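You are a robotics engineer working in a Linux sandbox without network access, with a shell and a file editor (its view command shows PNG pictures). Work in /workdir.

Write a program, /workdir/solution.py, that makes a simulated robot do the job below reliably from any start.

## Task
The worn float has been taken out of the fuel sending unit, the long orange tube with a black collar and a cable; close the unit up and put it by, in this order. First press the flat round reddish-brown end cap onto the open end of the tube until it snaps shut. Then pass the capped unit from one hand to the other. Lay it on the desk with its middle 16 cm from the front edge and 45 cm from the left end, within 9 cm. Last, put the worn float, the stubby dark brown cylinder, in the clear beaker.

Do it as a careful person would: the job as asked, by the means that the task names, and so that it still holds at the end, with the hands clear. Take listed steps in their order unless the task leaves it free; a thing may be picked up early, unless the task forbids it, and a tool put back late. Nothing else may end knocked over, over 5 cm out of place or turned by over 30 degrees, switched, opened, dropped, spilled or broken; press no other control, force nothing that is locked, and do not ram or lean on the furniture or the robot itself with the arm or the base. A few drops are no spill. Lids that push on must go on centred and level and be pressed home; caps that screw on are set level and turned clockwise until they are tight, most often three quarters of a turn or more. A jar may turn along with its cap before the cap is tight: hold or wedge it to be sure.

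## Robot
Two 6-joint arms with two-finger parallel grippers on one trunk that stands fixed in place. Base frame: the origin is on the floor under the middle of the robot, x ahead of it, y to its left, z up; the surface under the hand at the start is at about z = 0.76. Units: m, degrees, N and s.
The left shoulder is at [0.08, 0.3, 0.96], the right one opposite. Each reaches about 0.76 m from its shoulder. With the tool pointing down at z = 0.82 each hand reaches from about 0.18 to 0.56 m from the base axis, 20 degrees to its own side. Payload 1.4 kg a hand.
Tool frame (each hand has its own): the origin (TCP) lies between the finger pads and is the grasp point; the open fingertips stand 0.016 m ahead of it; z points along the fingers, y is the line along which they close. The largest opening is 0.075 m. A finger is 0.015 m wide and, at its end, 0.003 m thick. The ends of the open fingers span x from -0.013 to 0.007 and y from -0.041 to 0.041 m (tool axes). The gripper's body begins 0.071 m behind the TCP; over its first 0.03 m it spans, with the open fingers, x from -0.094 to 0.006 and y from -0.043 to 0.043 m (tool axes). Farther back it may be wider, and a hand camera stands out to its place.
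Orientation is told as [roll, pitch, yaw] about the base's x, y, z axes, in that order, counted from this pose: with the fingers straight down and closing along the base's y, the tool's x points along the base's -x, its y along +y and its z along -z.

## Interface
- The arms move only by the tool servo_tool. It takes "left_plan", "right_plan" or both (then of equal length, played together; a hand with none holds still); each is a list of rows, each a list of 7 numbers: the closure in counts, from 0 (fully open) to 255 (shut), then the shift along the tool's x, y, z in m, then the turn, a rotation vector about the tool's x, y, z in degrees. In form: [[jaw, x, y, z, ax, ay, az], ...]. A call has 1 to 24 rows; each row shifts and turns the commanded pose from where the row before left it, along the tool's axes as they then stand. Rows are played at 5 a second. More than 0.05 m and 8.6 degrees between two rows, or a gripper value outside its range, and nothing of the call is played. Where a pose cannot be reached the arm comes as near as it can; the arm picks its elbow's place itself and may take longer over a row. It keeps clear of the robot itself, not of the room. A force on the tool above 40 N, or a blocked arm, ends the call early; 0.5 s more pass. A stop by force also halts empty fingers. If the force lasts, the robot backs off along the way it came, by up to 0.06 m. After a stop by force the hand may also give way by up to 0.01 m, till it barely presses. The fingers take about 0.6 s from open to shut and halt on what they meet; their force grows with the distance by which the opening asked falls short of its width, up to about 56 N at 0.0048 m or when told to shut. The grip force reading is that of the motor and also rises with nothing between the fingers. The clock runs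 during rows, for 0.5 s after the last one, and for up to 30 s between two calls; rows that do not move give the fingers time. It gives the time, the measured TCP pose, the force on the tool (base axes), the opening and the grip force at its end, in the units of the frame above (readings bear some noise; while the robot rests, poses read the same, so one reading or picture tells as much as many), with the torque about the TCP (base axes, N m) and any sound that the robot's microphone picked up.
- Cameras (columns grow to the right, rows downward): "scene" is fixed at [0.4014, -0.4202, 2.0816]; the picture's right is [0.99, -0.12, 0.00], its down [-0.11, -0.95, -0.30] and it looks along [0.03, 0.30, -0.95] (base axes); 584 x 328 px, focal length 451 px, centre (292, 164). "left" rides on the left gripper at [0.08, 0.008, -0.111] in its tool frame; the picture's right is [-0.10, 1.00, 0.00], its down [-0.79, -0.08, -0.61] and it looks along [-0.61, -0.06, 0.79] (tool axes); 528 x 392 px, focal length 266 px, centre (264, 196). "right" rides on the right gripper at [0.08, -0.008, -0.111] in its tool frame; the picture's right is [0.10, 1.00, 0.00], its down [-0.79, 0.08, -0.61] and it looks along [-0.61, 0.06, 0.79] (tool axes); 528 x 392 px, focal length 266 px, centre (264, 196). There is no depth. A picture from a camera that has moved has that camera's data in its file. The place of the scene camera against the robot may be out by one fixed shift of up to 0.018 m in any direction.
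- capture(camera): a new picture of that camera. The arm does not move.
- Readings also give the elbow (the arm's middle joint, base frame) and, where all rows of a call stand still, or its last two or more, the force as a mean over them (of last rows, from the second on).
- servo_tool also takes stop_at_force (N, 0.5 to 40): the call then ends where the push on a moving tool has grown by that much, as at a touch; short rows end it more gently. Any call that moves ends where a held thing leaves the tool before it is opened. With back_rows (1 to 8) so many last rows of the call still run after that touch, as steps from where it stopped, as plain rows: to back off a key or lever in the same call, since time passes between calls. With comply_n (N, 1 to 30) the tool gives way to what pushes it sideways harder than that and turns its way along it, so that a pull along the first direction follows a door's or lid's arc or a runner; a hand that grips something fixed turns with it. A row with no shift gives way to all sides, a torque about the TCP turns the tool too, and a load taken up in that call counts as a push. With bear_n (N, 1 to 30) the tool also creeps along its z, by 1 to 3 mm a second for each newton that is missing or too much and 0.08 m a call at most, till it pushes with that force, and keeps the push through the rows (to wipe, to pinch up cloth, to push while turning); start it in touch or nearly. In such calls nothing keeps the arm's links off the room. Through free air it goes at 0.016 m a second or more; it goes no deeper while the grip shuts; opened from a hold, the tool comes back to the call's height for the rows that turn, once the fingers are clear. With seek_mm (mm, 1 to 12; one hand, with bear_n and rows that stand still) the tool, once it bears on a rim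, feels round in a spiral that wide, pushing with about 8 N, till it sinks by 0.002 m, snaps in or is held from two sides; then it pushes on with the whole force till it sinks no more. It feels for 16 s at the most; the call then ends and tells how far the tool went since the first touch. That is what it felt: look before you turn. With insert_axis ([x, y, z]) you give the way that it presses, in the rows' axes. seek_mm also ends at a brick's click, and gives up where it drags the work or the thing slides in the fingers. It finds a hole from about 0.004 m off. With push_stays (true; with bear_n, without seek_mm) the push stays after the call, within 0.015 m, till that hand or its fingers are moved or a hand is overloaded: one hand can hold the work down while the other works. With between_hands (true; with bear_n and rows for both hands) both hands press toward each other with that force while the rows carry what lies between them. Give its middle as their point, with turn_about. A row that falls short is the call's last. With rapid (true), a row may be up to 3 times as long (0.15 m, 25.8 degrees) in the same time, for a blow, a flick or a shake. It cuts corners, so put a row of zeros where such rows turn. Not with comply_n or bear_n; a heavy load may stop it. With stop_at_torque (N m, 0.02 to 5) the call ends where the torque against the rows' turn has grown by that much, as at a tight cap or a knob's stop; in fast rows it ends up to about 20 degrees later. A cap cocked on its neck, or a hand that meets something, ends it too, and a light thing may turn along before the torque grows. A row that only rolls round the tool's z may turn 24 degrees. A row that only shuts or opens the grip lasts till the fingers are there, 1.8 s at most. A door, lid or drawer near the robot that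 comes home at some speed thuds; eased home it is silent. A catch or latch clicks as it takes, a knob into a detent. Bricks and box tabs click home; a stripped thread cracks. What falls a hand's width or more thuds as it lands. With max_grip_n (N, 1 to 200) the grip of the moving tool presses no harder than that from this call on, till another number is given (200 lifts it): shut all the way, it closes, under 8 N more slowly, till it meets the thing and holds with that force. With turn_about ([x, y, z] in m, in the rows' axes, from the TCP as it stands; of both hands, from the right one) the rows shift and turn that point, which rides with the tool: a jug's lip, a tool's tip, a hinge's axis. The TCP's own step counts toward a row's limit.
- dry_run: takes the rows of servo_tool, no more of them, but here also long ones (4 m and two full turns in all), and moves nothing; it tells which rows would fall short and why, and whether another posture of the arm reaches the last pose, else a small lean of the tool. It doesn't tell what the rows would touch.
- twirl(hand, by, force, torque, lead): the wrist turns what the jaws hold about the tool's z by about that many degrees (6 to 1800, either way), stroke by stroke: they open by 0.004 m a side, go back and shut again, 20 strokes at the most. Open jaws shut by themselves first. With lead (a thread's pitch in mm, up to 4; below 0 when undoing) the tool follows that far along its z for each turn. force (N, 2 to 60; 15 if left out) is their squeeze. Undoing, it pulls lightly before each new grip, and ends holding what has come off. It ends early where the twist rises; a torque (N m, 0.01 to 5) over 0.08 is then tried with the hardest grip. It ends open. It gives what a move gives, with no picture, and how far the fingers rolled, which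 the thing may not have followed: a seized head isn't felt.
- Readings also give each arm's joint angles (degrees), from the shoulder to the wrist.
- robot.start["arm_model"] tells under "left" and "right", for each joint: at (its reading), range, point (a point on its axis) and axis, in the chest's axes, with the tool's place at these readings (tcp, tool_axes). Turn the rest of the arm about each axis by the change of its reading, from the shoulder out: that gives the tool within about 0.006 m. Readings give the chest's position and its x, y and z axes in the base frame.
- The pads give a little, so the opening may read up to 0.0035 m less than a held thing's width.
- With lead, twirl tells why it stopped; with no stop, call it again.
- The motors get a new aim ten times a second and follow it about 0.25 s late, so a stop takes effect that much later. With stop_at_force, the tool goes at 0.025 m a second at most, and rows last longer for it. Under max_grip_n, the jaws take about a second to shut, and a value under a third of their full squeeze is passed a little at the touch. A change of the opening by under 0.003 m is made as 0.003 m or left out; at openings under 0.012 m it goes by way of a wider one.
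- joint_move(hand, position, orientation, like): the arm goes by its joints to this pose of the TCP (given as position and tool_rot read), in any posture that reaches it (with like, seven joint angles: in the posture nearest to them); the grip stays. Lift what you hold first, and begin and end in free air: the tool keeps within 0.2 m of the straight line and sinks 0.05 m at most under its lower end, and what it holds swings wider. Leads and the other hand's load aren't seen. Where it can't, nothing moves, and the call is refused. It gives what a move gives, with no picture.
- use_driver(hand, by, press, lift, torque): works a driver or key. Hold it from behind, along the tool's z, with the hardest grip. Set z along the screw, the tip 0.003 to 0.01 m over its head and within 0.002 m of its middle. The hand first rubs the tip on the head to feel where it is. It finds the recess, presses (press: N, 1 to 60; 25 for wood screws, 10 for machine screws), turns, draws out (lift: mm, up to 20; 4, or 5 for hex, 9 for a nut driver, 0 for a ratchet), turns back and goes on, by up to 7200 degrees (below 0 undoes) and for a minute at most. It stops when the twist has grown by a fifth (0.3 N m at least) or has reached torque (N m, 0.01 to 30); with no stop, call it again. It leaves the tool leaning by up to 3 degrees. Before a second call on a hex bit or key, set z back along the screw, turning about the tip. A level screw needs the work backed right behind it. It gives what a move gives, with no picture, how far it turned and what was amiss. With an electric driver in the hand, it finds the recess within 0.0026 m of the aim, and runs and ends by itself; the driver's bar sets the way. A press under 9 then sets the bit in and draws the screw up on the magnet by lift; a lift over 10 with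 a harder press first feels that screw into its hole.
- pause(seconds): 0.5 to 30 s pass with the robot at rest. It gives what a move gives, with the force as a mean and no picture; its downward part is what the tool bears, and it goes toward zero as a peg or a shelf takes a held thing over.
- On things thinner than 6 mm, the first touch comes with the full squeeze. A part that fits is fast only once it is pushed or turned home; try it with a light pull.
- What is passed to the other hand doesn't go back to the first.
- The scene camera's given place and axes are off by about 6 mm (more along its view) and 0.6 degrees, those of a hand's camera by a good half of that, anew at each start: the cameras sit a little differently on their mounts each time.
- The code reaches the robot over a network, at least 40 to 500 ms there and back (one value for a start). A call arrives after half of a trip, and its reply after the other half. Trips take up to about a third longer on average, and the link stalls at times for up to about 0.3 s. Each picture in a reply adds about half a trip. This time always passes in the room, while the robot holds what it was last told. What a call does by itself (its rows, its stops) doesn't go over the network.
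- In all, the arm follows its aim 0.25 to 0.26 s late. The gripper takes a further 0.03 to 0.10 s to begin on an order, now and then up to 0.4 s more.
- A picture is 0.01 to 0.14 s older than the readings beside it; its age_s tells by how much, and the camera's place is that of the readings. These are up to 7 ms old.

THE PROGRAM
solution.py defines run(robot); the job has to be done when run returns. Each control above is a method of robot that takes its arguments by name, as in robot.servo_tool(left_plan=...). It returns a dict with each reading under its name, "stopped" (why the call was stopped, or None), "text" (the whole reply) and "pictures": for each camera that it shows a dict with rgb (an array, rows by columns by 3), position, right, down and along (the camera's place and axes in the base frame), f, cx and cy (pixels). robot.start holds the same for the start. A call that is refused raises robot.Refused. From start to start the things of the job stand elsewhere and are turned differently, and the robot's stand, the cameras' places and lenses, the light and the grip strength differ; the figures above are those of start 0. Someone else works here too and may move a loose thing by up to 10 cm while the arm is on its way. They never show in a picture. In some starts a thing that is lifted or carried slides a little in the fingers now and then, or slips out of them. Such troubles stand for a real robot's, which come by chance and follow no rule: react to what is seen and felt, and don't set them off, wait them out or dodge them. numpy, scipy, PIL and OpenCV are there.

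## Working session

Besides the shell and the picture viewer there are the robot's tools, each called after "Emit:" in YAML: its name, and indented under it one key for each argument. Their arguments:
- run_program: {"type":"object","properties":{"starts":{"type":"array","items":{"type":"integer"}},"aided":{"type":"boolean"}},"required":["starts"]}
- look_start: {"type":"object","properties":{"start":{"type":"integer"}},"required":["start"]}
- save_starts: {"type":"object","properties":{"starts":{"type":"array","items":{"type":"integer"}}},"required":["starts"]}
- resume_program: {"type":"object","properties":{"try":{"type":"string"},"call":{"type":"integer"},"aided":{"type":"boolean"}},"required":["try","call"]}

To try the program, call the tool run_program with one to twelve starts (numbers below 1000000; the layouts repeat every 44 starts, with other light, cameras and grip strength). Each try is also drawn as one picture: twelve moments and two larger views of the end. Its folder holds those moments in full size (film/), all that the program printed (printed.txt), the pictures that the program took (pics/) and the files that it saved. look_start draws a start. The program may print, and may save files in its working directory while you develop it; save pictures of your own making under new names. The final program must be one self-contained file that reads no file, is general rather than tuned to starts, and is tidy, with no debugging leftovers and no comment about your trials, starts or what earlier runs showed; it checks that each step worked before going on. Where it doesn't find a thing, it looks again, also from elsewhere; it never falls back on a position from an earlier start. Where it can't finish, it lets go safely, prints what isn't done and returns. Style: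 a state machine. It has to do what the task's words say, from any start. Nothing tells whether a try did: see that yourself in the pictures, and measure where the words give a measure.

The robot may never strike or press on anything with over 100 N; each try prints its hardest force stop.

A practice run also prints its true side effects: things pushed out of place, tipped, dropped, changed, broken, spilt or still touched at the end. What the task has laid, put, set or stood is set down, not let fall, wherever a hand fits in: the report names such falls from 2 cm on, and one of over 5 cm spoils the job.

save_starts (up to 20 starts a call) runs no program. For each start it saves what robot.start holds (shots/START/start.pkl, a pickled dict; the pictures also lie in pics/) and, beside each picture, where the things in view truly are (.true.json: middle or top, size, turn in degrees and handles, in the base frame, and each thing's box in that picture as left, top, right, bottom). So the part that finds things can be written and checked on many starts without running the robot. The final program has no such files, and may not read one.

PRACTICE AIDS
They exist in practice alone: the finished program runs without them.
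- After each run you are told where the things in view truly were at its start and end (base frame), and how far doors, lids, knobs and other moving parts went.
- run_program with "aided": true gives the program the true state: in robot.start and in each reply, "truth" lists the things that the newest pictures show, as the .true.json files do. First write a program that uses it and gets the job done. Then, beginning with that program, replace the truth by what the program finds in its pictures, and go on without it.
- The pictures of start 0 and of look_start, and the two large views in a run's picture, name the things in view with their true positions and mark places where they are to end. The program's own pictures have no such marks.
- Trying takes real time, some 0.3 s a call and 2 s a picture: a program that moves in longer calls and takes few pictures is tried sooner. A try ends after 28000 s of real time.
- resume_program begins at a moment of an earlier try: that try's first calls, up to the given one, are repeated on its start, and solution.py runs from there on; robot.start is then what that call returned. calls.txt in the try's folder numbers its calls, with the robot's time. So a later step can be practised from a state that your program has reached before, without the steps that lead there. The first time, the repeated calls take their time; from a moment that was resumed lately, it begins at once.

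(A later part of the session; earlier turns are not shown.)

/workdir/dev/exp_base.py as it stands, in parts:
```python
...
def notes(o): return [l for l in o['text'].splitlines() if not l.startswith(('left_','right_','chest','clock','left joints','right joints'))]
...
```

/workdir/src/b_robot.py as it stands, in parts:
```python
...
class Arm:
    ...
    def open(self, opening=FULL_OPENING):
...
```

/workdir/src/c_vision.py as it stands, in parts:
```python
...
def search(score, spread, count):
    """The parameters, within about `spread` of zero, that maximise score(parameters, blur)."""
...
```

```bash
cd /workdir && sed -n 1,300p src/e_job.py
```

```text
# ---------------------------------------------------------------- the desk

TIPS = np.array([-0.002, 0.0, FINGERTIP_Z])
TUBE_SEAT = np.array([0.0, 0.0, -0.005])
TRAVEL_Z = 0.93


def cheapest(options, possible, what):
    """The first of the (cost, option) pairs, by cost, that is possible."""
    for _, option in sorted(options, key=lambda pair: pair[0]):
        if possible(option):
            return option
    raise OutOfReach(f"no pose is within reach {what}")


def from_above(arm, anchor):
    """Ways to bring a point of the hand onto a thing's top: pairs of a cost and a function of the thing's sighting."""
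    def way(swing, lean):
        return lambda seen: Pose.placing(anchor, seen.face, tool_axes(heading(arm.outward(seen.face) + swing), lean))
    return [(abs(swing) / 90 + abs(lean - 21) / 12, way(swing, lean))
            for swing in range(-90, 91, 15) for lean in (10, 21, 30, 40, 50)]


def astride(arm):
    """Ways to grip the unit where it balances."""
    def way(lean, roll):
        return lambda seen: Pose.placing(TUBE_SEAT, seen.at(BALANCE), tool_axes(-seen.axis, lean, roll * arm.sign))
    return [(abs(lean - 12) / 5 + abs(roll - 6) / 10, way(lean, roll))
            for lean in (0, 6, 12, 17, 22, 26) for roll in (-10, 0, 6, 12, 25, 35, 45)]


def holding_unit(held, depth, point, forward, roll):
    """The pose of a hand that brings the tube, `depth` from its collar, to a point, the collar lying `forward`."""
    return Pose.placing(held.at(depth), point, tool_axes(forward, -np.degrees(np.arcsin(held.axis[2])), roll))


def taking_over(tube, depth):
    """The pose in which the right hand grips the tube from the side."""
    return Pose.placing(TUBE_SEAT, tube.at(depth), tool_axes(-tube.axis, 22, -67))


def capping(held, mouth, gap):
    """The pose of a hand that holds the cap square before the tube's mouth."""
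    axes = tool_axes(heading(azimuth_of(mouth.axis)), 78)
    return Pose.placing(held.at(CAP.shape.length), mouth.at(-gap), turn_between(axes @ held.axis, mouth.axis) @ axes)


def travel(arm, goal, height=TRAVEL_Z, pace=1.0):
    """Up, across and down."""
    def raised(pose):
        return pose.shifted(UP * max(height - pose.position[2], 0))
    arm.move(raised(arm.aim), raised(goal), goal, pace=pace)


def aside(arm, swing, reach, height, lean):
    """A pose that is swung by so many degrees to the arm's own side."""
    way = heading(swing * arm.sign)
    return Pose(arm.shoulder + reach * way + height * UP, tool_axes(way, lean))


class Desk:
    """What is known of the desk and of the things on it, and how the arms get to them."""

    def __init__(self, rig):
        self.rig = rig
        self.frame = None
        self.places = {}

    @property
    def goal(self):
        return self.frame.to_room([GOAL_FROM_LEFT, GOAL_FROM_FRONT, 0])

    def park(self, *arms):
        """Swing arms out of the scene camera's view of the desk."""
        ways = {}
        for arm in arms:
            reach = across(arm.aim.position - arm.shoulder, UP)
            unfold = UP * max(0.95 - arm.aim.position[2], 0) + unit(reach) * max(0.27 - np.linalg.norm(reach), 0)
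            ways[arm] = arm.aim.shifted(unfold), aside(arm, 55, 0.28, 0.96, 0)
            if np.linalg.norm(reach) < 0.2:
                arm.swing_to(ways[arm][0])
        self.rig.move(ways)

    def wide_views(self, arm):
        """Views of the desk: the scene camera's, then the hand's from several places."""
        self.park(arm)
        yield self.rig.look()
        for swing in (30, 5, -20, -45, 55):
            arm.move(aside(arm, swing, 0.33, 1.02, 15), rest=1)
            yield arm.look()

    def find_corner(self):
        """Set the desk's frame: its origin is the front left corner, x runs along the front edge and y inward."""
        front = None
        for view in self.wide_views(self.rig.left):
            plan = Plan(view, view.origin + 0.3 * view.axes[:, 2], DESK_Z, min(view.origin[2] - DESK_Z, 1.1), 0.004)
            front = front or find_edge(plan, np.arange(-70, 70, 0.5))
            if front:
                inward, offset = front
                depth = plan.points @ inward - offset
                end = find_edge(plan, [azimuth_of(inward) - 90], (depth > 0) & (depth < 0.7))
                if end:
                    corner = inward * offset + end[0] * end[1] + DESK_Z * UP
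                    self.frame = Pose(corner, np.column_stack([end[0], inward, UP]))
                    return
        raise Setback("the desk's front left corner is not to be seen")

    def guesses(self, view, thing):
        """Where on the near part of the desk a view seems to show a thing, the likeliest place first."""
        return [guess for guess in thing.guesses(view, self.frame.to_room([0.55, 0.0, 0]), 0.5)
                if -0.03 < self.frame.to_tool(guess.face)[1] < 0.4]

    def scan(self, *things):
        """Note where the scene camera shows these things, near where they were last. Gives those that it shows."""
        view, shown = self.rig.look(), {}
        for thing in things:
            for guess in self.guesses(view, thing):
                taken = any(np.linalg.norm(guess.face - other.face) < 0.035 for other in shown.values())
                if not taken and np.linalg.norm(guess.face - self.places.get(thing, guess).face) < 0.14:
                    shown.setdefault(thing, guess)
        [note('scan', thing.name, guess) for thing, guess in shown.items()]  #D
        self.places.update(shown)
        return shown

    def tightness(self, points, margin, *ignored):
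        """By how much points come nearer than a margin to the things on the desk."""
        worst = 0.0
        for thing, seen in self.places.items():
            tops, radius = thing.posts(seen)
            for top in tops if thing not in ignored else ():
                gaps = np.maximum(np.linalg.norm((points - top)[:, :2], axis=1) - radius, points[:, 2] - top[2])
                worst = max(worst, margin - gaps.min())
        return worst

    def hints(self, arm, thing):
        if thing in self.places:
            yield self.places[thing]
        for view in self.wide_views(arm):
            yield from self.guesses(view, thing)[:2]

    def best_way(self, arm, thing, ways, gap):
        """The cheapest way to a thing that is within reach and keeps clear of the others."""
        seen, body, options = self.places[thing], hand_points(arm.opening), []
        if thing is FLOAT and self.tightness(seen.face[None], 0, FLOAT, UNIT) > 0:
            raise OutOfReach("the fingers do not fit between the float and the beaker")
        for cost, way in ways:
            swept = np.vstack([way(seen).backed_off(step).to_room(body) for step in np.linspace(0, gap, 8)])
            options.append((cost + 150 * self.tightness(swept, 0.02, thing), way))
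        return cheapest(options, lambda way: arm.reaches(way(seen), way(seen).backed_off(gap)), "of the " + thing.name)

    def look_at(self, arm, thing):
        """Look at a thing from the hand. Gives how far it is from where it was thought to be, or None if unseen."""
        found = thing.find(arm.masked(arm.look()), self.places[thing])
        note('close', thing.name, found, found and (found.face - self.places[thing].face) * 1e3)  #D
        if found is None:
            return None
        before, self.places[thing] = self.places[thing], found
        return np.linalg.norm(found.face - before.face)

    def follow(self, arm, thing, ways, gaps):
        """Go toward a thing along the fingers, looking anew at each gap, and begin again if it has moved."""
        for _ in range(5):
            way = self.best_way(arm, thing, ways, gaps[0])
            travel(arm, way(self.places[thing]).backed_off(gaps[0]))
            for gap in gaps:
                if gap != gaps[0]:
                    arm.settle(way(self.places[thing]).backed_off(gap), 0.004, 2)
                moved = self.look_at(arm, thing)
                if moved is None and gap == gaps[0]:
                    return None
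                if moved is None or moved > 0.01 + 0.2 * gap:
                    arm.move(arm.aim.backed_off(gaps[0] - gap))
                    break
            else:
                return way
        return None

    def close_in(self, arm, thing, ways, gaps):
        """Bring a hand close to a thing, searching for it if need be. Gives the way that was taken."""
        for self.places[thing] in self.hints(arm, thing):
            with contextlib.suppress(OutOfReach):
                way = self.follow(arm, thing, ways, gaps)
                if way:
                    return way
        self.places.pop(thing, None)
        raise Setback(f"the {thing.name} is nowhere within reach")


# ---------------------------------------------------------------- the job

MOST_SETBACKS = 7
# To the left and upward, for each try at pressing the cap on.
PRESS_NUDGES = 0.001 * np.array([(0, 1), (0, 3), (0, -2), (0, 1), (0, 6), (0, -5)])
STEPS = {"cap": "press the cap onto the tube", "pass": "pass the unit to the other hand",
         "lay": "lay the unit at its place", "float": "put the float in the beaker"}


class Job:
    """The state machine: each state does one step, checks it, and gives the next state."""

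    def __init__(self, robot):
        self.rig = Rig(robot)
        self.left, self.right = self.rig.left, self.rig.right
        self.desk = Desk(self.rig)
        self.done = set()
        self.mouth = None
        self.nudges = itertools.cycle(PRESS_NUDGES)
        self.resting = {}

    # -------- helpers

    def see_load(self, arm, shift, lean, least_support):
        """Look how a thing lies in the hand, as it may have slid or swivelled between the pads. Gives the view."""
        arm.check_load()
        view, pads = arm.look(), -arm.held.face @ arm.held.axis
        found = arm.load.shape.fit(view, arm.held.in_room(arm.pose), shift, shift, lean, pivot=max(pads, 0))
        note(arm.load.name, 'in', arm.side, arm.opening, found.in_tool(arm.pose), 'was', arm.held)  #D
        if found.support > least_support:
            arm.held = found.in_tool(arm.pose)
        return view

    def pick_up(self, arm, thing, *squeezes):
        arm.grip(thing, self.desk.places[thing], *squeezes)
        self.resting[arm] = arm.pose
        arm.weight = thing.weight
        arm.move(arm.aim.shifted(0.028 * UP), pace=0.4)
        arm.check_load()
        if arm.force[2] < -18:
            self.rig.ease({arm: 0})
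            arm.open(arm.opening + 0.014)
            raise Setback(f"the {thing.name} is stuck fast and would have to be forced", self.give_up)
        del self.desk.places[thing]

    def set_down(self, arm):
        """Lower what a hand holds until the desk bears it, let go and draw back."""
        thing = arm.load
        arm.settle(self.resting[arm].shifted(0.015 * UP), 0.004, 2, pace=0.4)
        slack = arm.pose.position[2] - arm.aim.position[2]
        for _ in range(12):
            arm.move(arm.aim.shifted(-0.006 * UP), pace=0.2)
            note('lower', (arm.pose.position - self.resting[arm].position) * 1e3, arm.pose.position[2] - arm.aim.position[2] - slack, self.rig.reading[arm.side + '_contact_force'])  #D
            if arm.pose.position[2] - arm.aim.position[2] - slack > 0.009 + 0.002 * arm.weight:
                break
        self.rig.ease({arm: 0})
        self.desk.places[thing] = arm.held.in_room(arm.pose)
        arm.open(arm.opening + 0.014)
        arm.move(arm.aim.backed_off(0.14), pace=0.6)

    def put_back(self, arm):
        """Set a hand's load down where it came from."""
        if arm.holds(arm.load):
            arm.weight = arm.load.weight
            travel(arm, self.resting[arm].shifted(0.05 * UP), pace=0.6)
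            self.set_down(arm)

    def see_mouth(self, doubt, lean):
        """Look at the cap and at the mouth beyond it. Gives how far the mouth was off, or None if unseen."""
        arm = self.right
        view = arm.masked(self.see_load(arm, 0.002, 2, 0.7))
        found = MOUTH.centred_on_hole(view, MOUTH.fit(view, self.mouth, doubt, doubt, lean))
        mouth_note(self, found)  #D
        if found.support < 0.75:
            return None
        before, self.mouth = self.mouth, found
        return np.linalg.norm(found.face - before.face)

    def unit_is_at_goal(self):
        return np.linalg.norm((self.desk.places[UNIT].at(MIDDLE) - self.desk.goal)[:2]) < GOAL_RADIUS - 0.015

    # -------- states

    def survey(self):
        for arm in (self.left, self.right):
            arm.calibrate()
        self.desk.park(self.left, self.right)
        self.desk.find_corner()
        self.desk.park(self.left)
        self.desk.scan(UNIT, CAP, FLOAT, BEAKER)
        note('goal', self.desk.goal)  #D
        return self.choose_step

    def choose_step(self):
        if self.desk.frame is None:
            return self.survey
        if "cap" not in self.done and self.right.load is not CAP:
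            return self.take_cap
        if "lay" not in self.done and UNIT not in (self.left.load, self.right.load):
            return self.take_unit
        for step, state in (("cap", self.brace_unit), ("pass", self.hand_over), ("lay", self.lay_unit)):
            if step not in self.done:
                return state
        if "float" not in self.done:
            return self.put_float if FLOAT in (self.left.load, self.right.load) else self.take_float
        return None

    def recover(self):
        """Find out what each hand still holds, and draw the hands back."""
        for arm in (self.right, self.left):
            arm.push = np.zeros(3)
            arm.move(arm.pose, rest=2)
```

```bash
cd /workdir && sed -n 300,560p src/e_job.py; cat src/y_debug.py; cat dev/lib.py dev/show.py dev/ed.py dev/sum.py
```

```text
            arm.move(arm.pose, rest=2)
            if arm.jaw == 255 and not arm.holds(arm.load):
                arm.open(arm.opening + 0.008)
            arm.move(arm.aim.backed_off(0.05), pace=0.4)
        return self.choose_step

    def take_cap(self):
        arm = self.right
        if self.left.load:
            self.desk.park(arm)
            self.put_back(self.left)
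            self.desk.park(self.left)
        arm.open(0.064)
        way = self.desk.close_in(arm, CAP, from_above(arm, TIPS), (0.14, 0.06, 0.018))
        arm.settle(way(self.desk.places[CAP]), 0.0015)
        arm.move(arm.aim.shifted(-0.012 * UP), pace=0.15)
        self.pick_up(arm, CAP, 20, 200)
        arm.move(arm.aim.backed_off(0.1))
        self.see_load(arm, 0.003, 4, 0.6)
        travel(arm, aside(arm, 10, 0.38, TRAVEL_Z, 21))
        self.desk.scan(UNIT, FLOAT, BEAKER)
        return self.choose_step

    def take_unit(self):
        arm = self.right if "pass" in self.done else self.left
        arm.open()
        way = self.desk.close_in(arm, UNIT, astride(arm), (0.15, 0.07, 0.03))
        arm.settle(way(self.desk.places[UNIT]), 0.002, 3, pace=0.3)
        self.pick_up(arm, UNIT, 20, 200)
        arm.move(arm.aim.shifted(0.09 * UP), pace=0.5)
        self.see_load(arm, 0.003, 3, 0.4)
        return self.choose_step

    def brace_unit(self):
        """Tilt the unit, mouth up, and rest its other end on the desk, so that it stands firm against the push."""
        left, right, options = self.left, self.right, []
        for x, y, swing in itertools.product(np.arange(-0.12, 0.07, 0.03), np.arange(-0.06, 0.16, 0.03), (0, 12, 24)):
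            mouth = Sighting(np.array([0.38 + x, 0.075 + y, DESK_Z + 0.216]), heading(60 + swing, -33))
            pose = holding_unit(left.held, BALANCE, mouth.at(TUBE_LENGTH - BALANCE), heading(60 + swing, -41), 10)
            foot = self.desk.frame.to_tool(mouth.at(UNIT_LENGTH))
            if 0.05 < foot[0] < 0.38 and 0.05 < foot[1] < 0.3:
                tightness = self.desk.tightness(mouth.at(np.linspace(0, UNIT_LENGTH, 12)), 0.07)
                options.append((np.hypot(x, y) + swing / 400 + 3 * tightness, (pose, mouth)))
        braced, self.mouth = cheapest(options, lambda option: left.reaches(option[0]) and right.reaches(
            *(capping(right.held, option[1], gap) for gap in (-0.02, 0.07))), "for pressing the cap on")
        note('brace', self.mouth)  #D
        left.weight = UNIT.weight
        left.move(braced.shifted(0.05 * UP), pace=0.6)
        self.rig.bear({left: (0, 0)}, 2)
        left.settle(braced, 0.004, 2, pace=0.3)
        left.check_load()
        staged = capping(right.held, self.mouth, 0.07)
        travel(right, staged.shifted(0.1 * heading(azimuth_of(self.mouth.axis) - 110)), staged.position[2])
        return self.line_up_cap

    def line_up_cap(self):
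        """Bring the cap before the mouth, judging both in the same pictures."""
        arm = self.right
        for shift in (0 * UP, 0.025 * UP, -0.025 * np.cross(UP, self.mouth.axis), 0.025 * np.cross(UP, self.mouth.axis)):
            arm.settle(capping(arm.held, self.mouth, 0.07).shifted(shift), 0.0045, 2)
            if self.see_mouth(0.018, 5.5) is not None:
                break
        else:
            raise Setback("the tube's mouth is not to be seen")
        for _ in range(4):
            arm.settle(capping(arm.held, self.mouth, 0.03), 0.0025, 5)
            moved = self.see_mouth(0.006, 3)
            if moved is not None and moved < 0.005:
                return self.centre_cap
        raise Setback("the tube's mouth does not keep still")

    def centre_cap(self):
        """Bring the cap almost into touch, and trim its place until the picture shows it centred."""
        arm, axis = self.right, self.mouth.axis
        leftward = unit(np.cross(UP, axis))
        nudge = next(self.nudges) @ [leftward, UP]
        for gap in (0.014, 0.004):
            arm.settle(capping(arm.held, self.mouth, gap).shifted(nudge), 0.0012 + 0.05 * gap)
        for _ in range(8):
            found = MOUTH.tracked(arm.masked(arm.look()), self.mouth)
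            mouth_note(self, found)  #D
            if found.support > 0.6:
                self.mouth = Sighting(found.face, axis)
            goal = capping(arm.held, self.mouth, gap).position + nudge
            miss = across(goal - arm.pose.position, axis)
            if abs(miss @ leftward) < 0.0006 and np.linalg.norm(miss) < 0.0014:
                break
            arm.trim(goal, axis)
        return self.press_cap

    def press_cap(self):
        """Press with both hands against each other, harder and harder, until the snap is heard."""
        left, right = self.left, self.right
        start = right.pose.position
        note('trimmed', 0.004, np.zeros(3))  #D
        self.rig.heard = ""
        for force in range(3, 34, 3):
            push = force * self.mouth.axis
            self.rig.bear({left: (-push, 0), right: (push + 0.06 * force * UP, 0)}, 3)
            force == 6 and right.look()  #D
            note('push', force, left.pose.position * 1e3, right.pose.position * 1e3, self.rig.heard)  #D
            skidded = np.linalg.norm(across(right.pose.position - start, self.mouth.axis)) > 0.012
            if skidded or "snap" in self.rig.heard:
                break
        right.look()  #D
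        self.rig.ease({left: 0, right: 0})
        if "snap" not in self.rig.heard:
            right.move(right.aim.shifted(-0.04 * self.mouth.axis), pace=0.3)
            raise Setback("the cap did not snap shut", self.line_up_cap)
        return self.check_cap

    def check_cap(self):
        """Let the cap go, and see that the tube's mouth no longer shows."""
        arm = self.right
        cap = arm.held.in_room(arm.pose)
        self.done.add("cap")
        arm.open()
        arm.move(arm.aim.shifted(-0.06 * self.mouth.axis), pace=0.5)
        view = arm.look()
        capped, bare = CAP.shape.fit(view, cap, 0.008, 0.008, 5), MOUTH.fit(view, self.mouth, 0.008, 0.008, 5)
        note('capped', capped, bare)  #D
        arm.move(arm.aim.shifted(0.12 * heading(azimuth_of(self.mouth.axis) - 130)))
        if bare.support > max(capped.support + 0.1, 0.8):
            self.done.remove("cap")
            raise Setback("the cap did not stay on the tube")
        return self.choose_step

    def hand_over(self):
        left, right, options = self.left, self.right, []
        self.see_load(left, 0.003, 4, 0.4)
        for x, y, swing in itertools.product(np.arange(-0.12, 0.05, 0.04), np.arange(0, 0.25, 0.04), (0, -15, 15, 30)):
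            forward, seat = heading(10 + swing), np.array([0.46 + x, 0.07 + y, 0.96])
            tube = Sighting(seat + BALANCE * forward, -forward)
            trespass = max(self.desk.frame.to_tool(tube.face)[0] - GOAL_FROM_LEFT, 0)
            options.append((np.hypot(x, y) + abs(swing) / 300 + 3 * trespass,
                            (holding_unit(left.held, BALANCE, seat, forward, 45), taking_over(tube, BALANCE + 0.05))))
        giving, taking = cheapest(options, lambda poses: left.reaches(poses[0]) and right.reaches(
            poses[1].backed_off(-0.02), poses[1].backed_off(0.1)), "for passing the unit")
        note('pass', giving.position, taking.position)  #D
        right.open()
        travel(right, taking.backed_off(0.17))
        self.rig.bear({left: (0, UNIT.weight)}, 2)
        left.move(left.aim.shifted(0.05 * UP), giving, pace=0.6)
        self.see_load(left, 0.003, 4, 0.4)
        tube = left.held.in_room(left.pose)
        depth = (left.pose.position - tube.face) @ tube.axis + 0.05
        for gap in (0.09, 0.045):
            right.settle(taking_over(tube, depth).backed_off(gap), 0.004, 2)
            found = UNIT.shape.fit(right.look(), tube, 0.1 * gap, 0.1 * gap, 5)
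            note('unit by right', gap, found, (found.face - tube.face) * 1e3)  #D
            if found.support < 0.4:
                raise Setback("the right hand does not see the unit")
            tube = found
        right.settle(taking_over(tube, depth), 0.002, 3, pace=0.5)
        right.grip(UNIT, tube, 20, 200)
        self.resting[right] = right.pose.shifted((UNIT.level - tube.face[2]) * UP)
        self.rig.ease({left: 0, right: UNIT.weight})
        left.open()
        self.done.add("pass")
        left.move(left.aim.backed_off(0.1), pace=0.5)
        self.desk.park(left)
        return self.choose_step

    def lay_unit(self):
        """Lay it collar first, a little left of the goal: let go, it may roll to the right onto its heavy side."""
        arm, frame, options = self.right, self.desk.frame, []
        body, along = hand_points(0.058), np.linspace(-0.5, 0.5, 12)[:, None] * UNIT_LENGTH
        for x, y, swing, roll in itertools.product((-0.04, -0.025, 0, 0.025, 0.045), (-0.02, 0, 0.02),
                                                   range(-60, 51, 10), (-12, -25, -35, -45)):
            middle = frame.to_room([GOAL_FROM_LEFT + x, GOAL_FROM_FRONT + y, 0.031])
            forward = heading(azimuth_of(frame.axes[:, 1]) + swing, -3)
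            hand = holding_unit(arm.held, MIDDLE, middle, forward, roll).to_room(body)
            tube_and_cable = middle + along * forward + 0.03 * frame.axes[:, 0]
            tightness = self.desk.tightness(hand, 0.03) + self.desk.tightness(tube_and_cable, 0.08) / 2
            options.append((np.hypot(x + 0.025, y) + abs(swing - 10) / 800 + abs(roll + 25) / 600 + 4 * tightness,
                            (middle, forward, roll)))
        lying = cheapest(options, lambda lying: arm.reaches(holding_unit(arm.held, MIDDLE, *lying)),
                         "for laying the unit down")
        note('lay', frame.to_tool(lying[0]), azimuth_of(lying[1]), lying[2])  #D
        self.resting[arm] = holding_unit(arm.held, MIDDLE, *lying)
        arm.move(self.resting[arm].shifted(0.13 * UP), self.resting[arm].shifted(0.05 * UP), pace=0.6)
        self.see_load(arm, 0.002, 3, 0.6)
        self.resting[arm] = holding_unit(arm.held, MIDDLE, *lying)
        self.set_down(arm)
        return self.check_unit

    def check_unit(self):
        """See that the unit lies at its place; if the scene camera leaves doubt, look from the hand."""
        self.done.discard("lay")
        self.desk.park(self.right, self.left)
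        if UNIT not in self.desk.scan(UNIT, FLOAT, BEAKER) or not self.unit_is_at_goal():
            self.desk.close_in(self.right, UNIT, astride(self.right), (0.15,))
            if not self.unit_is_at_goal():
                raise Setback("the unit does not lie at its place", self.take_unit)
            self.desk.park(self.right)
        note('laid', (self.desk.places[UNIT].at(MIDDLE) - self.desk.goal) * 1e3)  #D
        self.done.add("lay")
        return self.choose_step

    def take_float(self):
        spots = [self.desk.places[thing].face for thing in (FLOAT, BEAKER) if thing in self.desk.places]
        arm = min((self.right, self.left),
                  key=lambda arm: max((np.linalg.norm(spot - arm.shoulder) for spot in spots), default=0))
        arm.open(0.052)
        way = self.desk.close_in(arm, FLOAT, from_above(arm, TIPS + [0.003, 0, 0]), (0.14, 0.06, 0.018))
        arm.settle(way(self.desk.places[FLOAT]).shifted(-0.009 * UP), 0.0015, 5)
        self.pick_up(arm, FLOAT, 30)
        arm.move(arm.aim.backed_off(0.1))
        self.see_load(arm, 0.002, 4, 0.6)
        return self.choose_step

    def put_float(self):
        """Reach into the beaker as far as the fingers fit, and let go."""
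        arm = self.left if self.left.load is FLOAT else self.right
        way = self.desk.close_in(arm, BEAKER, from_above(arm, TIPS), (0.11, 0.05))
        over = way(self.desk.places[BEAKER])
        arm.settle(over.shifted(0.035 * UP), 0.003, 2)
        for height in (0.005, 0.04):
            arm.settle(over.shifted(height * UP), 0.002, 3, pace=0.4)
            moved = self.desk.look_at(arm, BEAKER)
            if moved is not None:
                break
        if moved is None or moved > 0.015:
            raise Setback("the beaker is not under the float")
        over = way(self.desk.places[BEAKER])
        arm.settle(over.shifted(-0.006 * UP), 0.0015, 4, pace=0.4)
        arm.settle(over.shifted(-0.017 * UP), 0.002, 2, pace=0.2)
        arm.open(2 * FLOAT.radius + 0.005)
        arm.move(arm.aim.shifted(0.035 * UP), pace=0.3)
        for gap in (0.05, 0.1):
            arm.move(over.backed_off(gap))
            if BEAKER.shows_float(arm.look(), self.desk.places[BEAKER]):
                self.done.add("float")
                return self.check_unit
        raise Setback("the float is not to be seen in the beaker")

    def give_up(self):
        """Put down whatever is held and clear the hands."""
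        for arm in sorted((self.right, self.left), key=lambda arm: arm.load is not None):
            with contextlib.suppress(Setback):
                self.put_back(arm)
            with contextlib.suppress(Setback):
                arm.open(arm.opening + 0.008)
                self.desk.park(arm)


def run(robot):
    job = Job(robot)
    state, setbacks = job.survey, collections.Counter()
    while state:
        TAG[0] = state.__name__; state == job.choose_step or note('STATE', state.__name__)  #D
        try:
            state = state()
        except Setback as setback:
            print(f"{state.__name__}: {setback.reason}")
            note('SETBACK', setback.reason)  #D
            setbacks[state] += 1
            state = job.give_up if setbacks[state] > MOST_SETBACKS else setback.next_state or job.recover
    for step, words in STEPS.items():
        if step not in job.done:
            print("Not done:", words)


import pickle
np.set_printoptions(precision=4,suppress=True,linewidth=200)
LOG=[]; NOTES=[]; TAG=['']; RIG=[]
def fmt(x):
    if isinstance(x,Sighting): return f'<{(x.face*1e3).round(1)} {x.axis.round(3)} {x.support:.2f}>'
    return str(x.round(3) if isinstance(x,np.ndarray) and np.abs(x).max()<1.3 else x.round(1) if isinstance(x,np.ndarray) else round(x,4) if isinstance(x,float) else x)
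def note(*a): NOTES.append(' '.join((f'[{len(LOG)-1}] '+' '.join(map(fmt,a))).split()))
def truth(o):
    t=o.get('truth') or []; t=t['things'] if isinstance(t,dict) else t
    return {x['name']:x for x in t}
class Spy:
    def __init__(s,r): s.r=r; s.start=r.start; s.Refused=r.Refused; LOG.append(('start',{},r.start,''))
    def __getattr__(s,n):
        def f(**k):
            o=getattr(s.r,n)(**k); LOG.append((n,k,o,TAG[0]))
            x=[l for l in o['text'].splitlines() if not l.startswith(('left_','right_','chest','clock','left joints','right joints','taken','stops so far'))]
            if x: note('TEXT',x)
            return o
        return f
_run=run
def run(robot):
    try: _run(Spy(robot))
    finally: pickle.dump(LOG,open('log.pkl','wb')); pickle.dump(FITS,open('fits.pkl','wb')); open('notes.txt','w').write('\n'.join(NOTES)+'\n')
FITS=[]
_fit=Cylinder.fit
def _spy_fit(self,view,guess,*a,**k):
    f=_fit(self,view,guess,*a,**k)
    name='CAP' if self is CAP.shape else 'FLOAT' if self is FLOAT.shape else 'MOUTH' if self is MOUTH else 'TUBE'
    FITS.append((len(LOG)-1,name,view.project(self.outline(view.origin,f.face,f.axis)[0]),tuple(f),tuple(guess),a,view.clear.astype(bool)))
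    return f
Cylinder.fit=_spy_fit

def mouth_note(self,found):
    arm=self.right; cap = arm.held.in_room(arm.pose); F = np.array([unit(np.cross(arm.pose.axes[:, 1], cap.axis)), arm.pose.axes[:, 1], cap.axis])
    note('mouth', found, 'moved', (F @ (found.face - self.mouth.face) * 1e3).round(1), 'off', (F @ (found.face - cap.at(CAP.shape.length)) * 1e3).round(1), np.degrees(F @ found.axis)[:2].round(1))
import os
for _f in ('a_geometry','b_robot','c_vision','d_finders'):
    if os.path.exists(f'/workdir/src/{_f}.py'): exec(compile(open(f'/workdir/src/{_f}.py').read(),_f,'exec'))
exec(open('/workdir/dev/common.py').read())
np.set_printoptions(precision=3,suppress=True,linewidth=200)
def truth(o):
    t=o.get('truth') or []; t=t['things'] if isinstance(t,dict) else t
    return {x['name']:x for x in t}
def pose_of(o,side):
    return Pose(o[side+'_position'],Rotation.from_euler('xyz',o[side+'_tool_rot'],degrees=True).as_matrix()@FINGERS_DOWN)
def shot(s):
    o=pickle.load(open(f'/workdir/shots/{s}/start.pkl','rb')); T={}
    for f in glob.glob(f'/workdir/shots/{s}/pics/*.true.json')+glob.glob(f'/workdir/shots/{s}/*.true.json'): T.update(truth({'truth':json.load(open(f))}))
    return o,T
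def views(path):
    L=pickle.load(open(glob.glob(f'/workdir/runs/{path}/log.pkl')[0],'rb')); last={}; T={}
    for i,(n,k,o,t) in enumerate(L):
        last.update(o); T.update(truth(o))
        if n=='capture':
            c=k['camera']; v=View(o['pictures'][c]); v.tag=t; v.cam=c; v.T=dict(T); v.call=i; v.reading=dict(last); v.picture=o['pictures'][c]
            if c!='scene': v.pose=pose_of(last,c); v.opening=last[c+'_grip_width']; v.hide_hand(v.pose,v.opening)
            yield v
def mounts(path):
    o=pickle.load(open(glob.glob(f'/workdir/runs/{path}/log.pkl')[0],'rb'))[0][2]
    return {c:measure_mount(View(o['pictures'][c]),pose_of(o,c),o[c+'_grip_width'])[0] for c in('left','right')}
def cviews(path):
    m=mounts(path)
    for v in views(path):
        if v.cam!='scene': v.origin-=v.pose.axes@m[v.cam]
        yield v
def fits(path,name):
    F=pickle.load(open(glob.glob(f'/workdir/runs/{path}/fits.pkl')[0],'rb')); V={v.call:v for v in cviews(path)}
    for f in F:
        if f[1]==name and f[0] in V:
            v=V[f[0]]; v.clear=f[6].astype(np.float32); v.tensors={}
            yield v,Sighting(*f[3]),Sighting(*f[4]),f[5]
import sys,pickle,glob,cv2,numpy as np,os
# show.py cols x0 y0 x1 y1 k run:call,call ...
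cols,x0,y0,x1,y1=map(int,sys.argv[1:6]); k=float(sys.argv[6]); T=[]
for spec in sys.argv[7:]:
    run,calls=spec.split(':'); d=glob.glob(f'/workdir/runs/{run}')[0]; L=pickle.load(open(d+'/log.pkl','rb'))
    F=pickle.load(open(d+'/fits.pkl','rb')) if os.path.exists(d+'/fits.pkl') else []
    for c in map(int,calls.split(',')):
        while L[c][0]!='capture': c-=1
        rgb=L[c][2]['pictures'][L[c][1]['camera']]['rgb'][y0:y1,x0:x1,::-1]/255
        im=cv2.resize((np.clip(rgb/np.percentile(rgb,97),0,1)**0.65*235).astype(np.uint8),None,fx=k,fy=k,interpolation=cv2.INTER_CUBIC if k>1 else cv2.INTER_AREA)
        for f in F:
            if f[0]==c:
                for p in (f[2][::2]-[x0,y0])*k:
                    if np.abs(p).max()<1e4: cv2.circle(im,(int(p[0]),int(p[1])),1,{'CAP':(0,255,0),'FLOAT':(0,255,255),'MOUTH':(255,255,0),'TUBE':(255,255,0)}[f[1]],-1)
        cv2.putText(im,f'{run}:{c}',(2,12),0,0.4,(0,255,0)); T.append(im)
h=max(t.shape[0] for t in T);w=max(t.shape[1] for t in T);W=np.zeros((h*((len(T)+cols-1)//cols),w*cols,3),np.uint8)
for i,t in enumerate(T): W[i//cols*h:i//cols*h+t.shape[0],i%cols*w:i%cols*w+t.shape[1]]=t
cv2.imwrite('/workdir/v/m.png',W)
def sub(f,a,b):
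    p='/workdir/src/'+{'a':'a_geometry','b':'b_robot','c':'c_vision','d':'d_finders','e':'e_job','y':'y_debug'}[f]+'.py'
    s=open(p).read()
    assert s.count(a)==1,(s.count(a),a)
    open(p,'w').write(s.replace(a,b))
def span(f,a,z,b):
    p='/workdir/src/'+{'a':'a_geometry','b':'b_robot','c':'c_vision','d':'d_finders','e':'e_job','y':'y_debug'}[f]+'.py'
    s=open(p).read()
    assert s.count(a)==1,(s.count(a),a)
    i=s.index(a); j=s.index(z,i) if z else len(s)
    open(p,'w').write(s[:i]+b+s[j:])
import sys,glob,re
for d in sorted(glob.glob(f'/workdir/runs/{sys.argv[1]}_*'),key=lambda d:int(d.split('start')[1])):
    N=open(d+'/notes.txt').read().splitlines(); out=[]
    for i,l in enumerate(N):
        if 'SETBACK' in l or 'REFUSED' in l or ('TEXT' in l and 'heard: snap' not in l): out.append(l[:150])
        if 'push' in l and 'snap' in l: out.append('snap@'+l.split()[2])
        if ' close ' in l:
            m=re.search(r'(\d\.\d\d)> \[(.*)\]',l)
            if not m: out.append(l)
            else:
                v=[float(x) for x in m[2].split()]
                if sum(x*x for x in v)**.5>30 or float(m[1])<(0.6 if 'beaker' in l else 0.72): out.append(' '.join(l.split()[:3])+f' {m[1]} {[round(x) for x in v]}')
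        if ' mouth ' in l and float(re.search(r'(\d\.\d\d)> ',l)[1])<0.75: out.append(l.split()[0]+'mouth'+re.search(r'(\d\.\d\d)> ',l)[1])
        if ' laid ' in l: out.append(l.split(' ',1)[1])
    print(d.split('/')[-1],'; '.join(out)[:600])
```

```bash
cd /workdir && python3 dev/show.py 2 0 0 528 392 1.2 042_start36:104,106,144,146 && grep -n "unit by right\|unit in\|STATE\|SETBACK" runs/042_start36/notes.txt | head -50
```

```text
1:[0] STATE survey
9:[7] STATE take_cap
17:[24] STATE take_unit
21:[37] unit in left 0.0429 <[-57.3 -0.5 6.4] [ 0.977 -0.001 -0.213] 0.63> was <[-57.8 -0.7 6.8] [ 0.978 -0.003 -0.207] 0.85>
22:[37] STATE brace_unit
24:[41] STATE line_up_cap
29:[46] STATE centre_cap
38:[83] STATE press_cap
47:[92] STATE check_cap
49:[96] STATE hand_over
50:[97] unit in left 0.0429 <[-59. -0.9 -1.2] [ 0.999 0.002 -0.033] 0.47> was <[-57.3 -0.5 6.4] [ 0.977 -0.001 -0.213] 0.63>
52:[102] unit in left 0.0429 <[-58.6 -0.9 -1.3] [ 1. 0. -0.026] 0.54> was <[-59. -0.9 -1.2] [ 0.999 0.002 -0.033] 0.47>
53:[104] unit by right 0.09 <[517.2 92.4 963.9] [-0.997 -0.064 -0.047] 0.64> [-2.9 9.2 9.9]
54:[106] unit by right 0.045 <[515.6 93.6 965.5] [-0.927 -0.368 0.069] 0.60> [-1.6 1.2 1.7]
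56:[113] SETBACK a move was stopped (stopped in row 1 (right hand): the held thing left the tool; the commanded pose is now the measured one)
57:[113] STATE recover
58:[118] STATE take_unit
62:[134] unit in left 0.0431 <[-55.3 -0.2 8.6] [ 0.975 -0.005 -0.22 ] 0.72> was <[-55.4 0.2 7.9] [ 0.977 -0.001 -0.214] 0.84>
63:[134] STATE hand_over
64:[135] unit in left 0.0431 <[-55.3 -0.2 8.6] [ 0.975 -0.005 -0.22 ] 0.72> was <[-55.3 -0.2 8.6] [ 0.975 -0.005 -0.22 ] 0.72>
67:[140] unit in left 0.0431 <[-55.6 -0. 8.8] [ 0.975 -0.003 -0.223] 0.75> was <[-55.3 -0.2 8.6] [ 0.975 -0.005 -0.22 ] 0.72>
68:[143] unit by right 0.09 <[517. 85.4 961.7] [-0.998 -0.06 -0.037] 0.69> [-2. 5.6 7.8]
69:[146] unit by right 0.045 <[517.7 88.3 963.7] [-0.929 -0.364 0.063] 0.59> [0.7 2.9 2. ]
71:[155] SETBACK a move was stopped (stopped in row 6 (right hand): the held thing left the tool; the commanded pose is now the measured one)
72:[155] STATE recover
73:[160] STATE take_unit
77:[171] SETBACK a pose was out of reach
78:[171] STATE recover
79:[175] STATE take_unit
84:[184] SETBACK a pose was out of reach
85:[184] STATE recover
86:[188] STATE take_unit
93:[205] SETBACK a pose was out of reach
94:[205] STATE recover
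98:[212] SETBACK a pose was out of reach
99:[212] STATE recover
103:[219] SETBACK a pose was out of reach
104:[219] STATE recover
108:[226] SETBACK a pose was out of reach
109:[226] STATE recover
113:[233] SETBACK a pose was out of reach
114:[233] STATE recover
118:[240] SETBACK a pose was out of reach
119:[240] STATE recover
123:[247] SETBACK a pose was out of reach
124:[247] STATE recover
128:[254] SETBACK a pose was out of reach
129:[254] STATE recover
133:[261] SETBACK a pose was out of reach
134:[261] STATE give_up
```

View /workdir/v/m.png

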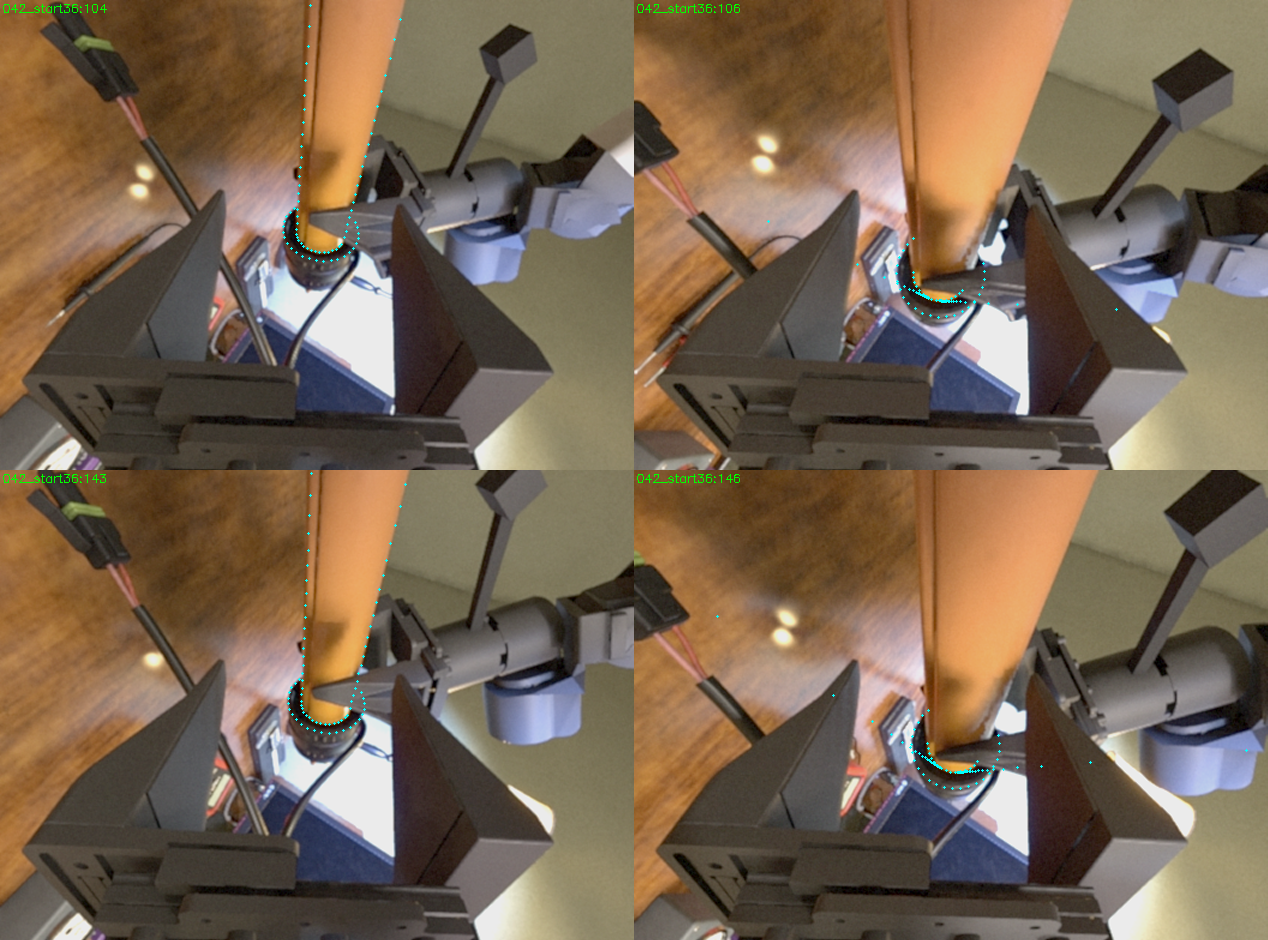

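```bash
cd /workdir && cat > dev/ho.py <<'E'
import glob,re,sys,pickle,numpy as np
np.set_printoptions(precision=1,suppress=True,linewidth=200)
for d in sorted(sum((glob.glob(f'/workdir/runs/{a}') for a in sys.argv[1:]),[])):
    try: N=open(d+'/notes.txt').read().splitlines()
    except: continue
    R=[];out=''
    for l in N:
        m=re.search(r'unit by right (\S+) <\[(.*?)\] \[(.*?)\] (\S+)> \[(.*)\]',l)
        if m: R.append((np.fromstring(m[2],sep=' '),np.fromstring(m[3],sep=' '),float(m[4]),np.fromstring(m[5],sep=' ')))
        m=re.search(r'unit in (\w+) (\S+) <\[(.*?)\] \[(.*?)\] (\S+)>',l)
        if m:
            f,a=np.fromstring(m[3],sep=' '),np.fromstring(m[4],sep=' '); p=f-a*f[0]/a[0]
            out+=f' {m[1][0]}{float(m[2])*1e3:.1f}/z{p[2]:.0f}/{np.degrees(a[2]):.0f}°/{m[5]}'
    if len(R)>1:
        a,b=R[:2]
        print(d.split('/')[-1],a[2],b[2],'first',a[3],'ang %.1f'%np.degrees(np.linalg.norm(a[1]-b[1])),'at grip',(b[0]+110*b[1])-(a[0]+110*a[1]),out)
E
python3 dev/ho.py '03[5-7]_*' '04*'
```

```text
035_start19 0.84 0.84 first [0.5 8.6 6.3] ang 0.1 at grip [-2.6 -0.1  2. ]  l43.0/z-5/-13°/0.82 l43.0/z-3/-1°/0.64 l43.0/z-3/-1°/0.69 r43.4/z-6/-28°/0.42
036_start22 0.85 0.83 first [  5.9   2.4 -18.1] ang 0.1 at grip [ 5.1 -3.   0.4]  l43.1/z-5/-12°/0.76 l43.1/z-2/-4°/0.61 l43.1/z-3/-3°/0.58 r43.1/z-5/-24°/0.91
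037_start23 0.57 0.61 first [-4.2 10.7  7.8] ang 2.9 at grip [ 1.  -5.4  1. ]  l42.6/z-8/-12°/0.64 l42.6/z-5/-5°/0.60 l42.6/z-6/-5°/0.51 r42.9/z-9/-23°/0.89
037_start24 0.55 0.48 first [ 2.4 10.6  6.4] ang 1.8 at grip [ 0.3 -5.8  1.9]  l42.6/z-8/-12°/0.60 l42.6/z-5/-6°/0.47 l42.6/z-7/-6°/0.48 r43.2/z-9/-24°/0.82
037_start25 0.72 0.88 first [  1.8   6.5 -17.5] ang 3.7 at grip [ 2.8 -5.6  1.9]  l42.7/z-8/-11°/0.64 l42.6/z-4/-3°/0.45 l42.6/z-5/-2°/0.53 r43.1/z-10/-30°/0.93
037_start26 0.76 0.66 first [-12.7   7.7  32.3] ang 2.0 at grip [-1.8  2.9  1.1]  l42.6/z-7/-13°/0.63 l42.6/z-6/-9°/0.54 l42.6/z-6/-9°/0.53 r43.3/z-8/-23°/0.91
037_start27 0.8 0.8 first [ 3.7  8.1 -9.2] ang 0.2 at grip [ 0.5 -0.2  0.7]  l43.0/z-5/-12°/0.77 l43.1/z-9/-10°/0.35 l42.5/z-7/-1°/0.44 r43.2/z-5/-22°/0.95
037_start28 0.81 0.81 first [ 0.  10.4  6. ] ang 0.2 at grip [-2.3  0.1  1.1]  l42.9/z-5/-12°/0.70 l42.9/z-3/-4°/0.57 l42.9/z-3/-4°/0.60 r42.9/z-9/-29°/0.91
037_start29 0.84 0.81 first [  0.1   7.5 -25.6] ang 0.2 at grip [ 2.3 -1.7  0.9]  l42.7/z-9/-11°/0.66 l42.5/z-6/-2°/0.56 l42.5/z-6/-2°/0.57 r43.2/z-9/-33°/0.65
037_start30 0.73 0.78 first [ 0.4  5.  -4.5] ang 3.8 at grip [ 3.1 -6.9  0.9]  l43.2/z-5/-12°/0.86 l43.0/z-2/-3°/0.73 l43.0/z-3/-3°/0.77 r43.0/z-11/-29°/0.92
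037_start31 0.81 0.88 first [  4.6   9.7 -11.7] ang 0.4 at grip [ 1.4 -0.5  1.1]  l43.0/z-6/-15°/0.79 l43.1/z-3/-5°/0.61 l43.1/z-3/-4°/0.67 r43.1/z-5/-21°/0.95
037_start32 0.71 0.64 first [-0.4  9.3  4.5] ang 2.4 at grip [ 4.7 -5.3  3.2]  l42.9/z-6/-12°/0.73 l42.9/z-3/-3°/0.54 l42.9/z-3/-3°/0.57 r43.2/z-11/-29°/0.43
037_start33 0.68 0.76 first [ 4.5  4.2 -2. ] ang 0.1 at grip [-1.4  1.2  0.7]  l43.1/z-5/-12°/0.91 l42.5/z-6/-6°/0.50 l42.5/z-8/-5°/0.53 r43.4/z-6/-24°/0.94
037_start34 0.82 0.85 first [  6.9   5.8 -16.1] ang 0.3 at grip [-0.5  0.3  1.9]  l43.0/z-4/-12°/0.76 l43.0/z-1/-2°/0.56 l43.0/z-2/-2°/0.61 r43.0/z-6/-31°/0.52
041_start33 0.72 0.62 first [ 4.5  5.7 -2.1] ang 2.1 at grip [-0.4  3.2  0.7]  l43.1/z-5/-12°/0.88 l43.1/z-2/-4°/0.76 l42.5/z-8/-4°/0.54 r42.8/z-11/-27°/0.71
042_start30 0.72 0.61 first [ 0.4  4.3 -5.2] ang 2.9 at grip [ 7.3 -6.7  1.4]  l43.2/z-5/-13°/0.88 l43.2/z-3/-5°/0.80 l43.2/z-3/-5°/0.73 r43.2/z-5/-22°/0.89
042_start35 0.84 0.82 first [-4.3  2.9  0.7] ang 0.1 at grip [ 1.2 -1.6 -0.5]  l43.0/z-6/-12°/0.72 l43.0/z-4/-5°/0.57 l43.0/z-4/-4°/0.58 r43.0/z-11/-32°/0.74
042_start36 0.64 0.6 first [-2.9  9.2  9.9] ang 19.1 at grip [  6.1 -32.2  14.4]  l42.9/z-6/-12°/0.63 l42.9/z-3/-2°/0.47 l42.9/z-3/-1°/0.54 l43.1/z-4/-13°/0.72 l43.1/z-4/-13°/0.72 l43.1/z-4/-13°/0.75
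042_start37 0.8 0.88 first [-3.5 10.9  5.6] ang 0.2 at grip [-1.1 -0.3  0. ]  l42.8/z-7/-12°/0.67 l42.8/z-5/-3°/0.53 l42.8/z-5/-4°/0.54 r43.0/z-8/-21°/0.80
042_start38 0.71 0.78 first [-0.6 15.4 -0.3] ang 2.9 at grip [ 1.1 -4.3  1.8]  l42.6/z-7/-12°/0.69 l42.6/z-4/-2°/0.47 l42.6/z-5/-1°/0.42 r43.2/z-8/-28°/0.77
042_start39 0.85 0.78 first [  0.1   8.8 -10.4] ang 0.4 at grip [ 0.8 -0.2  0.1]  l42.9/z-7/-13°/0.72 l42.9/z-4/-4°/0.56 l42.9/z-4/-4°/0.57 r43.2/z-7/-24°/0.93
042_start40 0.74 0.72 first [-3.8  7.2  4.5] ang 1.7 at grip [-0.  -3.1  1.2]  l42.8/z-7/-12°/0.75 l42.8/z-4/-4°/0.60 l42.8/z-4/-4°/0.57 r43.2/z-5/-29°/0.68
042_start41 0.67 0.78 first [-8.8 11.7 24.7] ang 0.2 at grip [-0.1 -0.2  2.4]  l43.0/z-5/-12°/0.67 l43.0/z-3/-6°/0.66 l43.0/z-3/-6°/0.64 r43.0/z-11/-33°/0.69
042_start42 0.72 0.81 first [-11.5   8.4  25.1] ang 3.4 at grip [ 1.3 -5.8  1.9]  l42.9/z-5/-12°/0.70 l42.9/z-3/-4°/0.57 l42.9/z-2/-3°/0.57 r42.9/z-3/-32°/0.66
042_start43 0.63 0.6 first [  8.2   1.  -31.5] ang 1.5 at grip [ 4.6 -2.6  1.8]  l43.0/z-5/-15°/0.69 l43.0/z-2/-7°/0.53 l43.0/z-4/-8°/0.54 r42.7/z-6/-23°/0.58
```

```bash
cd /workdir && grep -n "beaker\|STATE" runs/042_start38/notes.txt | sed -n 1,40p | cut -c1-150; python3 dev/show.py 2 0 0 528 392 1.2 042_start38:121,125 
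```

```text
1:[0] STATE survey
7:[7] scan beaker <[456. 176.9 854. ] [-0. -0. -1.] 0.52>
9:[7] STATE take_cap
16:[26] scan beaker <[456. 176.9 854. ] [-0. -0. -1.] 0.54>
17:[26] STATE take_unit
22:[41] STATE brace_unit
24:[45] STATE line_up_cap
29:[52] STATE centre_cap
32:[59] STATE press_cap
42:[69] STATE check_cap
44:[73] STATE hand_over
50:[91] STATE lay_unit
57:[102] STATE check_unit
60:[104] scan beaker <[468. 198.9 854. ] [-0. -0. -1.] 0.54>
62:[104] STATE take_float
67:[119] STATE put_float
68:[121] close beaker None None
69:[125] close beaker None None
70:[131] close beaker None None
71:[135] close beaker None None
72:[139] close beaker None None
73:[141] SETBACK the beaker is nowhere within reach
74:[141] STATE recover
75:[145] STATE put_float
76:[149] close beaker None None
77:[155] close beaker None None
78:[159] close beaker None None
79:[163] close beaker None None
80:[165] SETBACK the beaker is nowhere within reach
81:[165] STATE recover
82:[169] STATE put_float
83:[173] close beaker None None
84:[179] close beaker None None
85:[183] close beaker None None
86:[187] close beaker None None
87:[189] SETBACK the beaker is nowhere within reach
88:[189] STATE recover
89:[193] STATE put_float
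90:[197] close beaker None None
91:[203] close beaker None None
```

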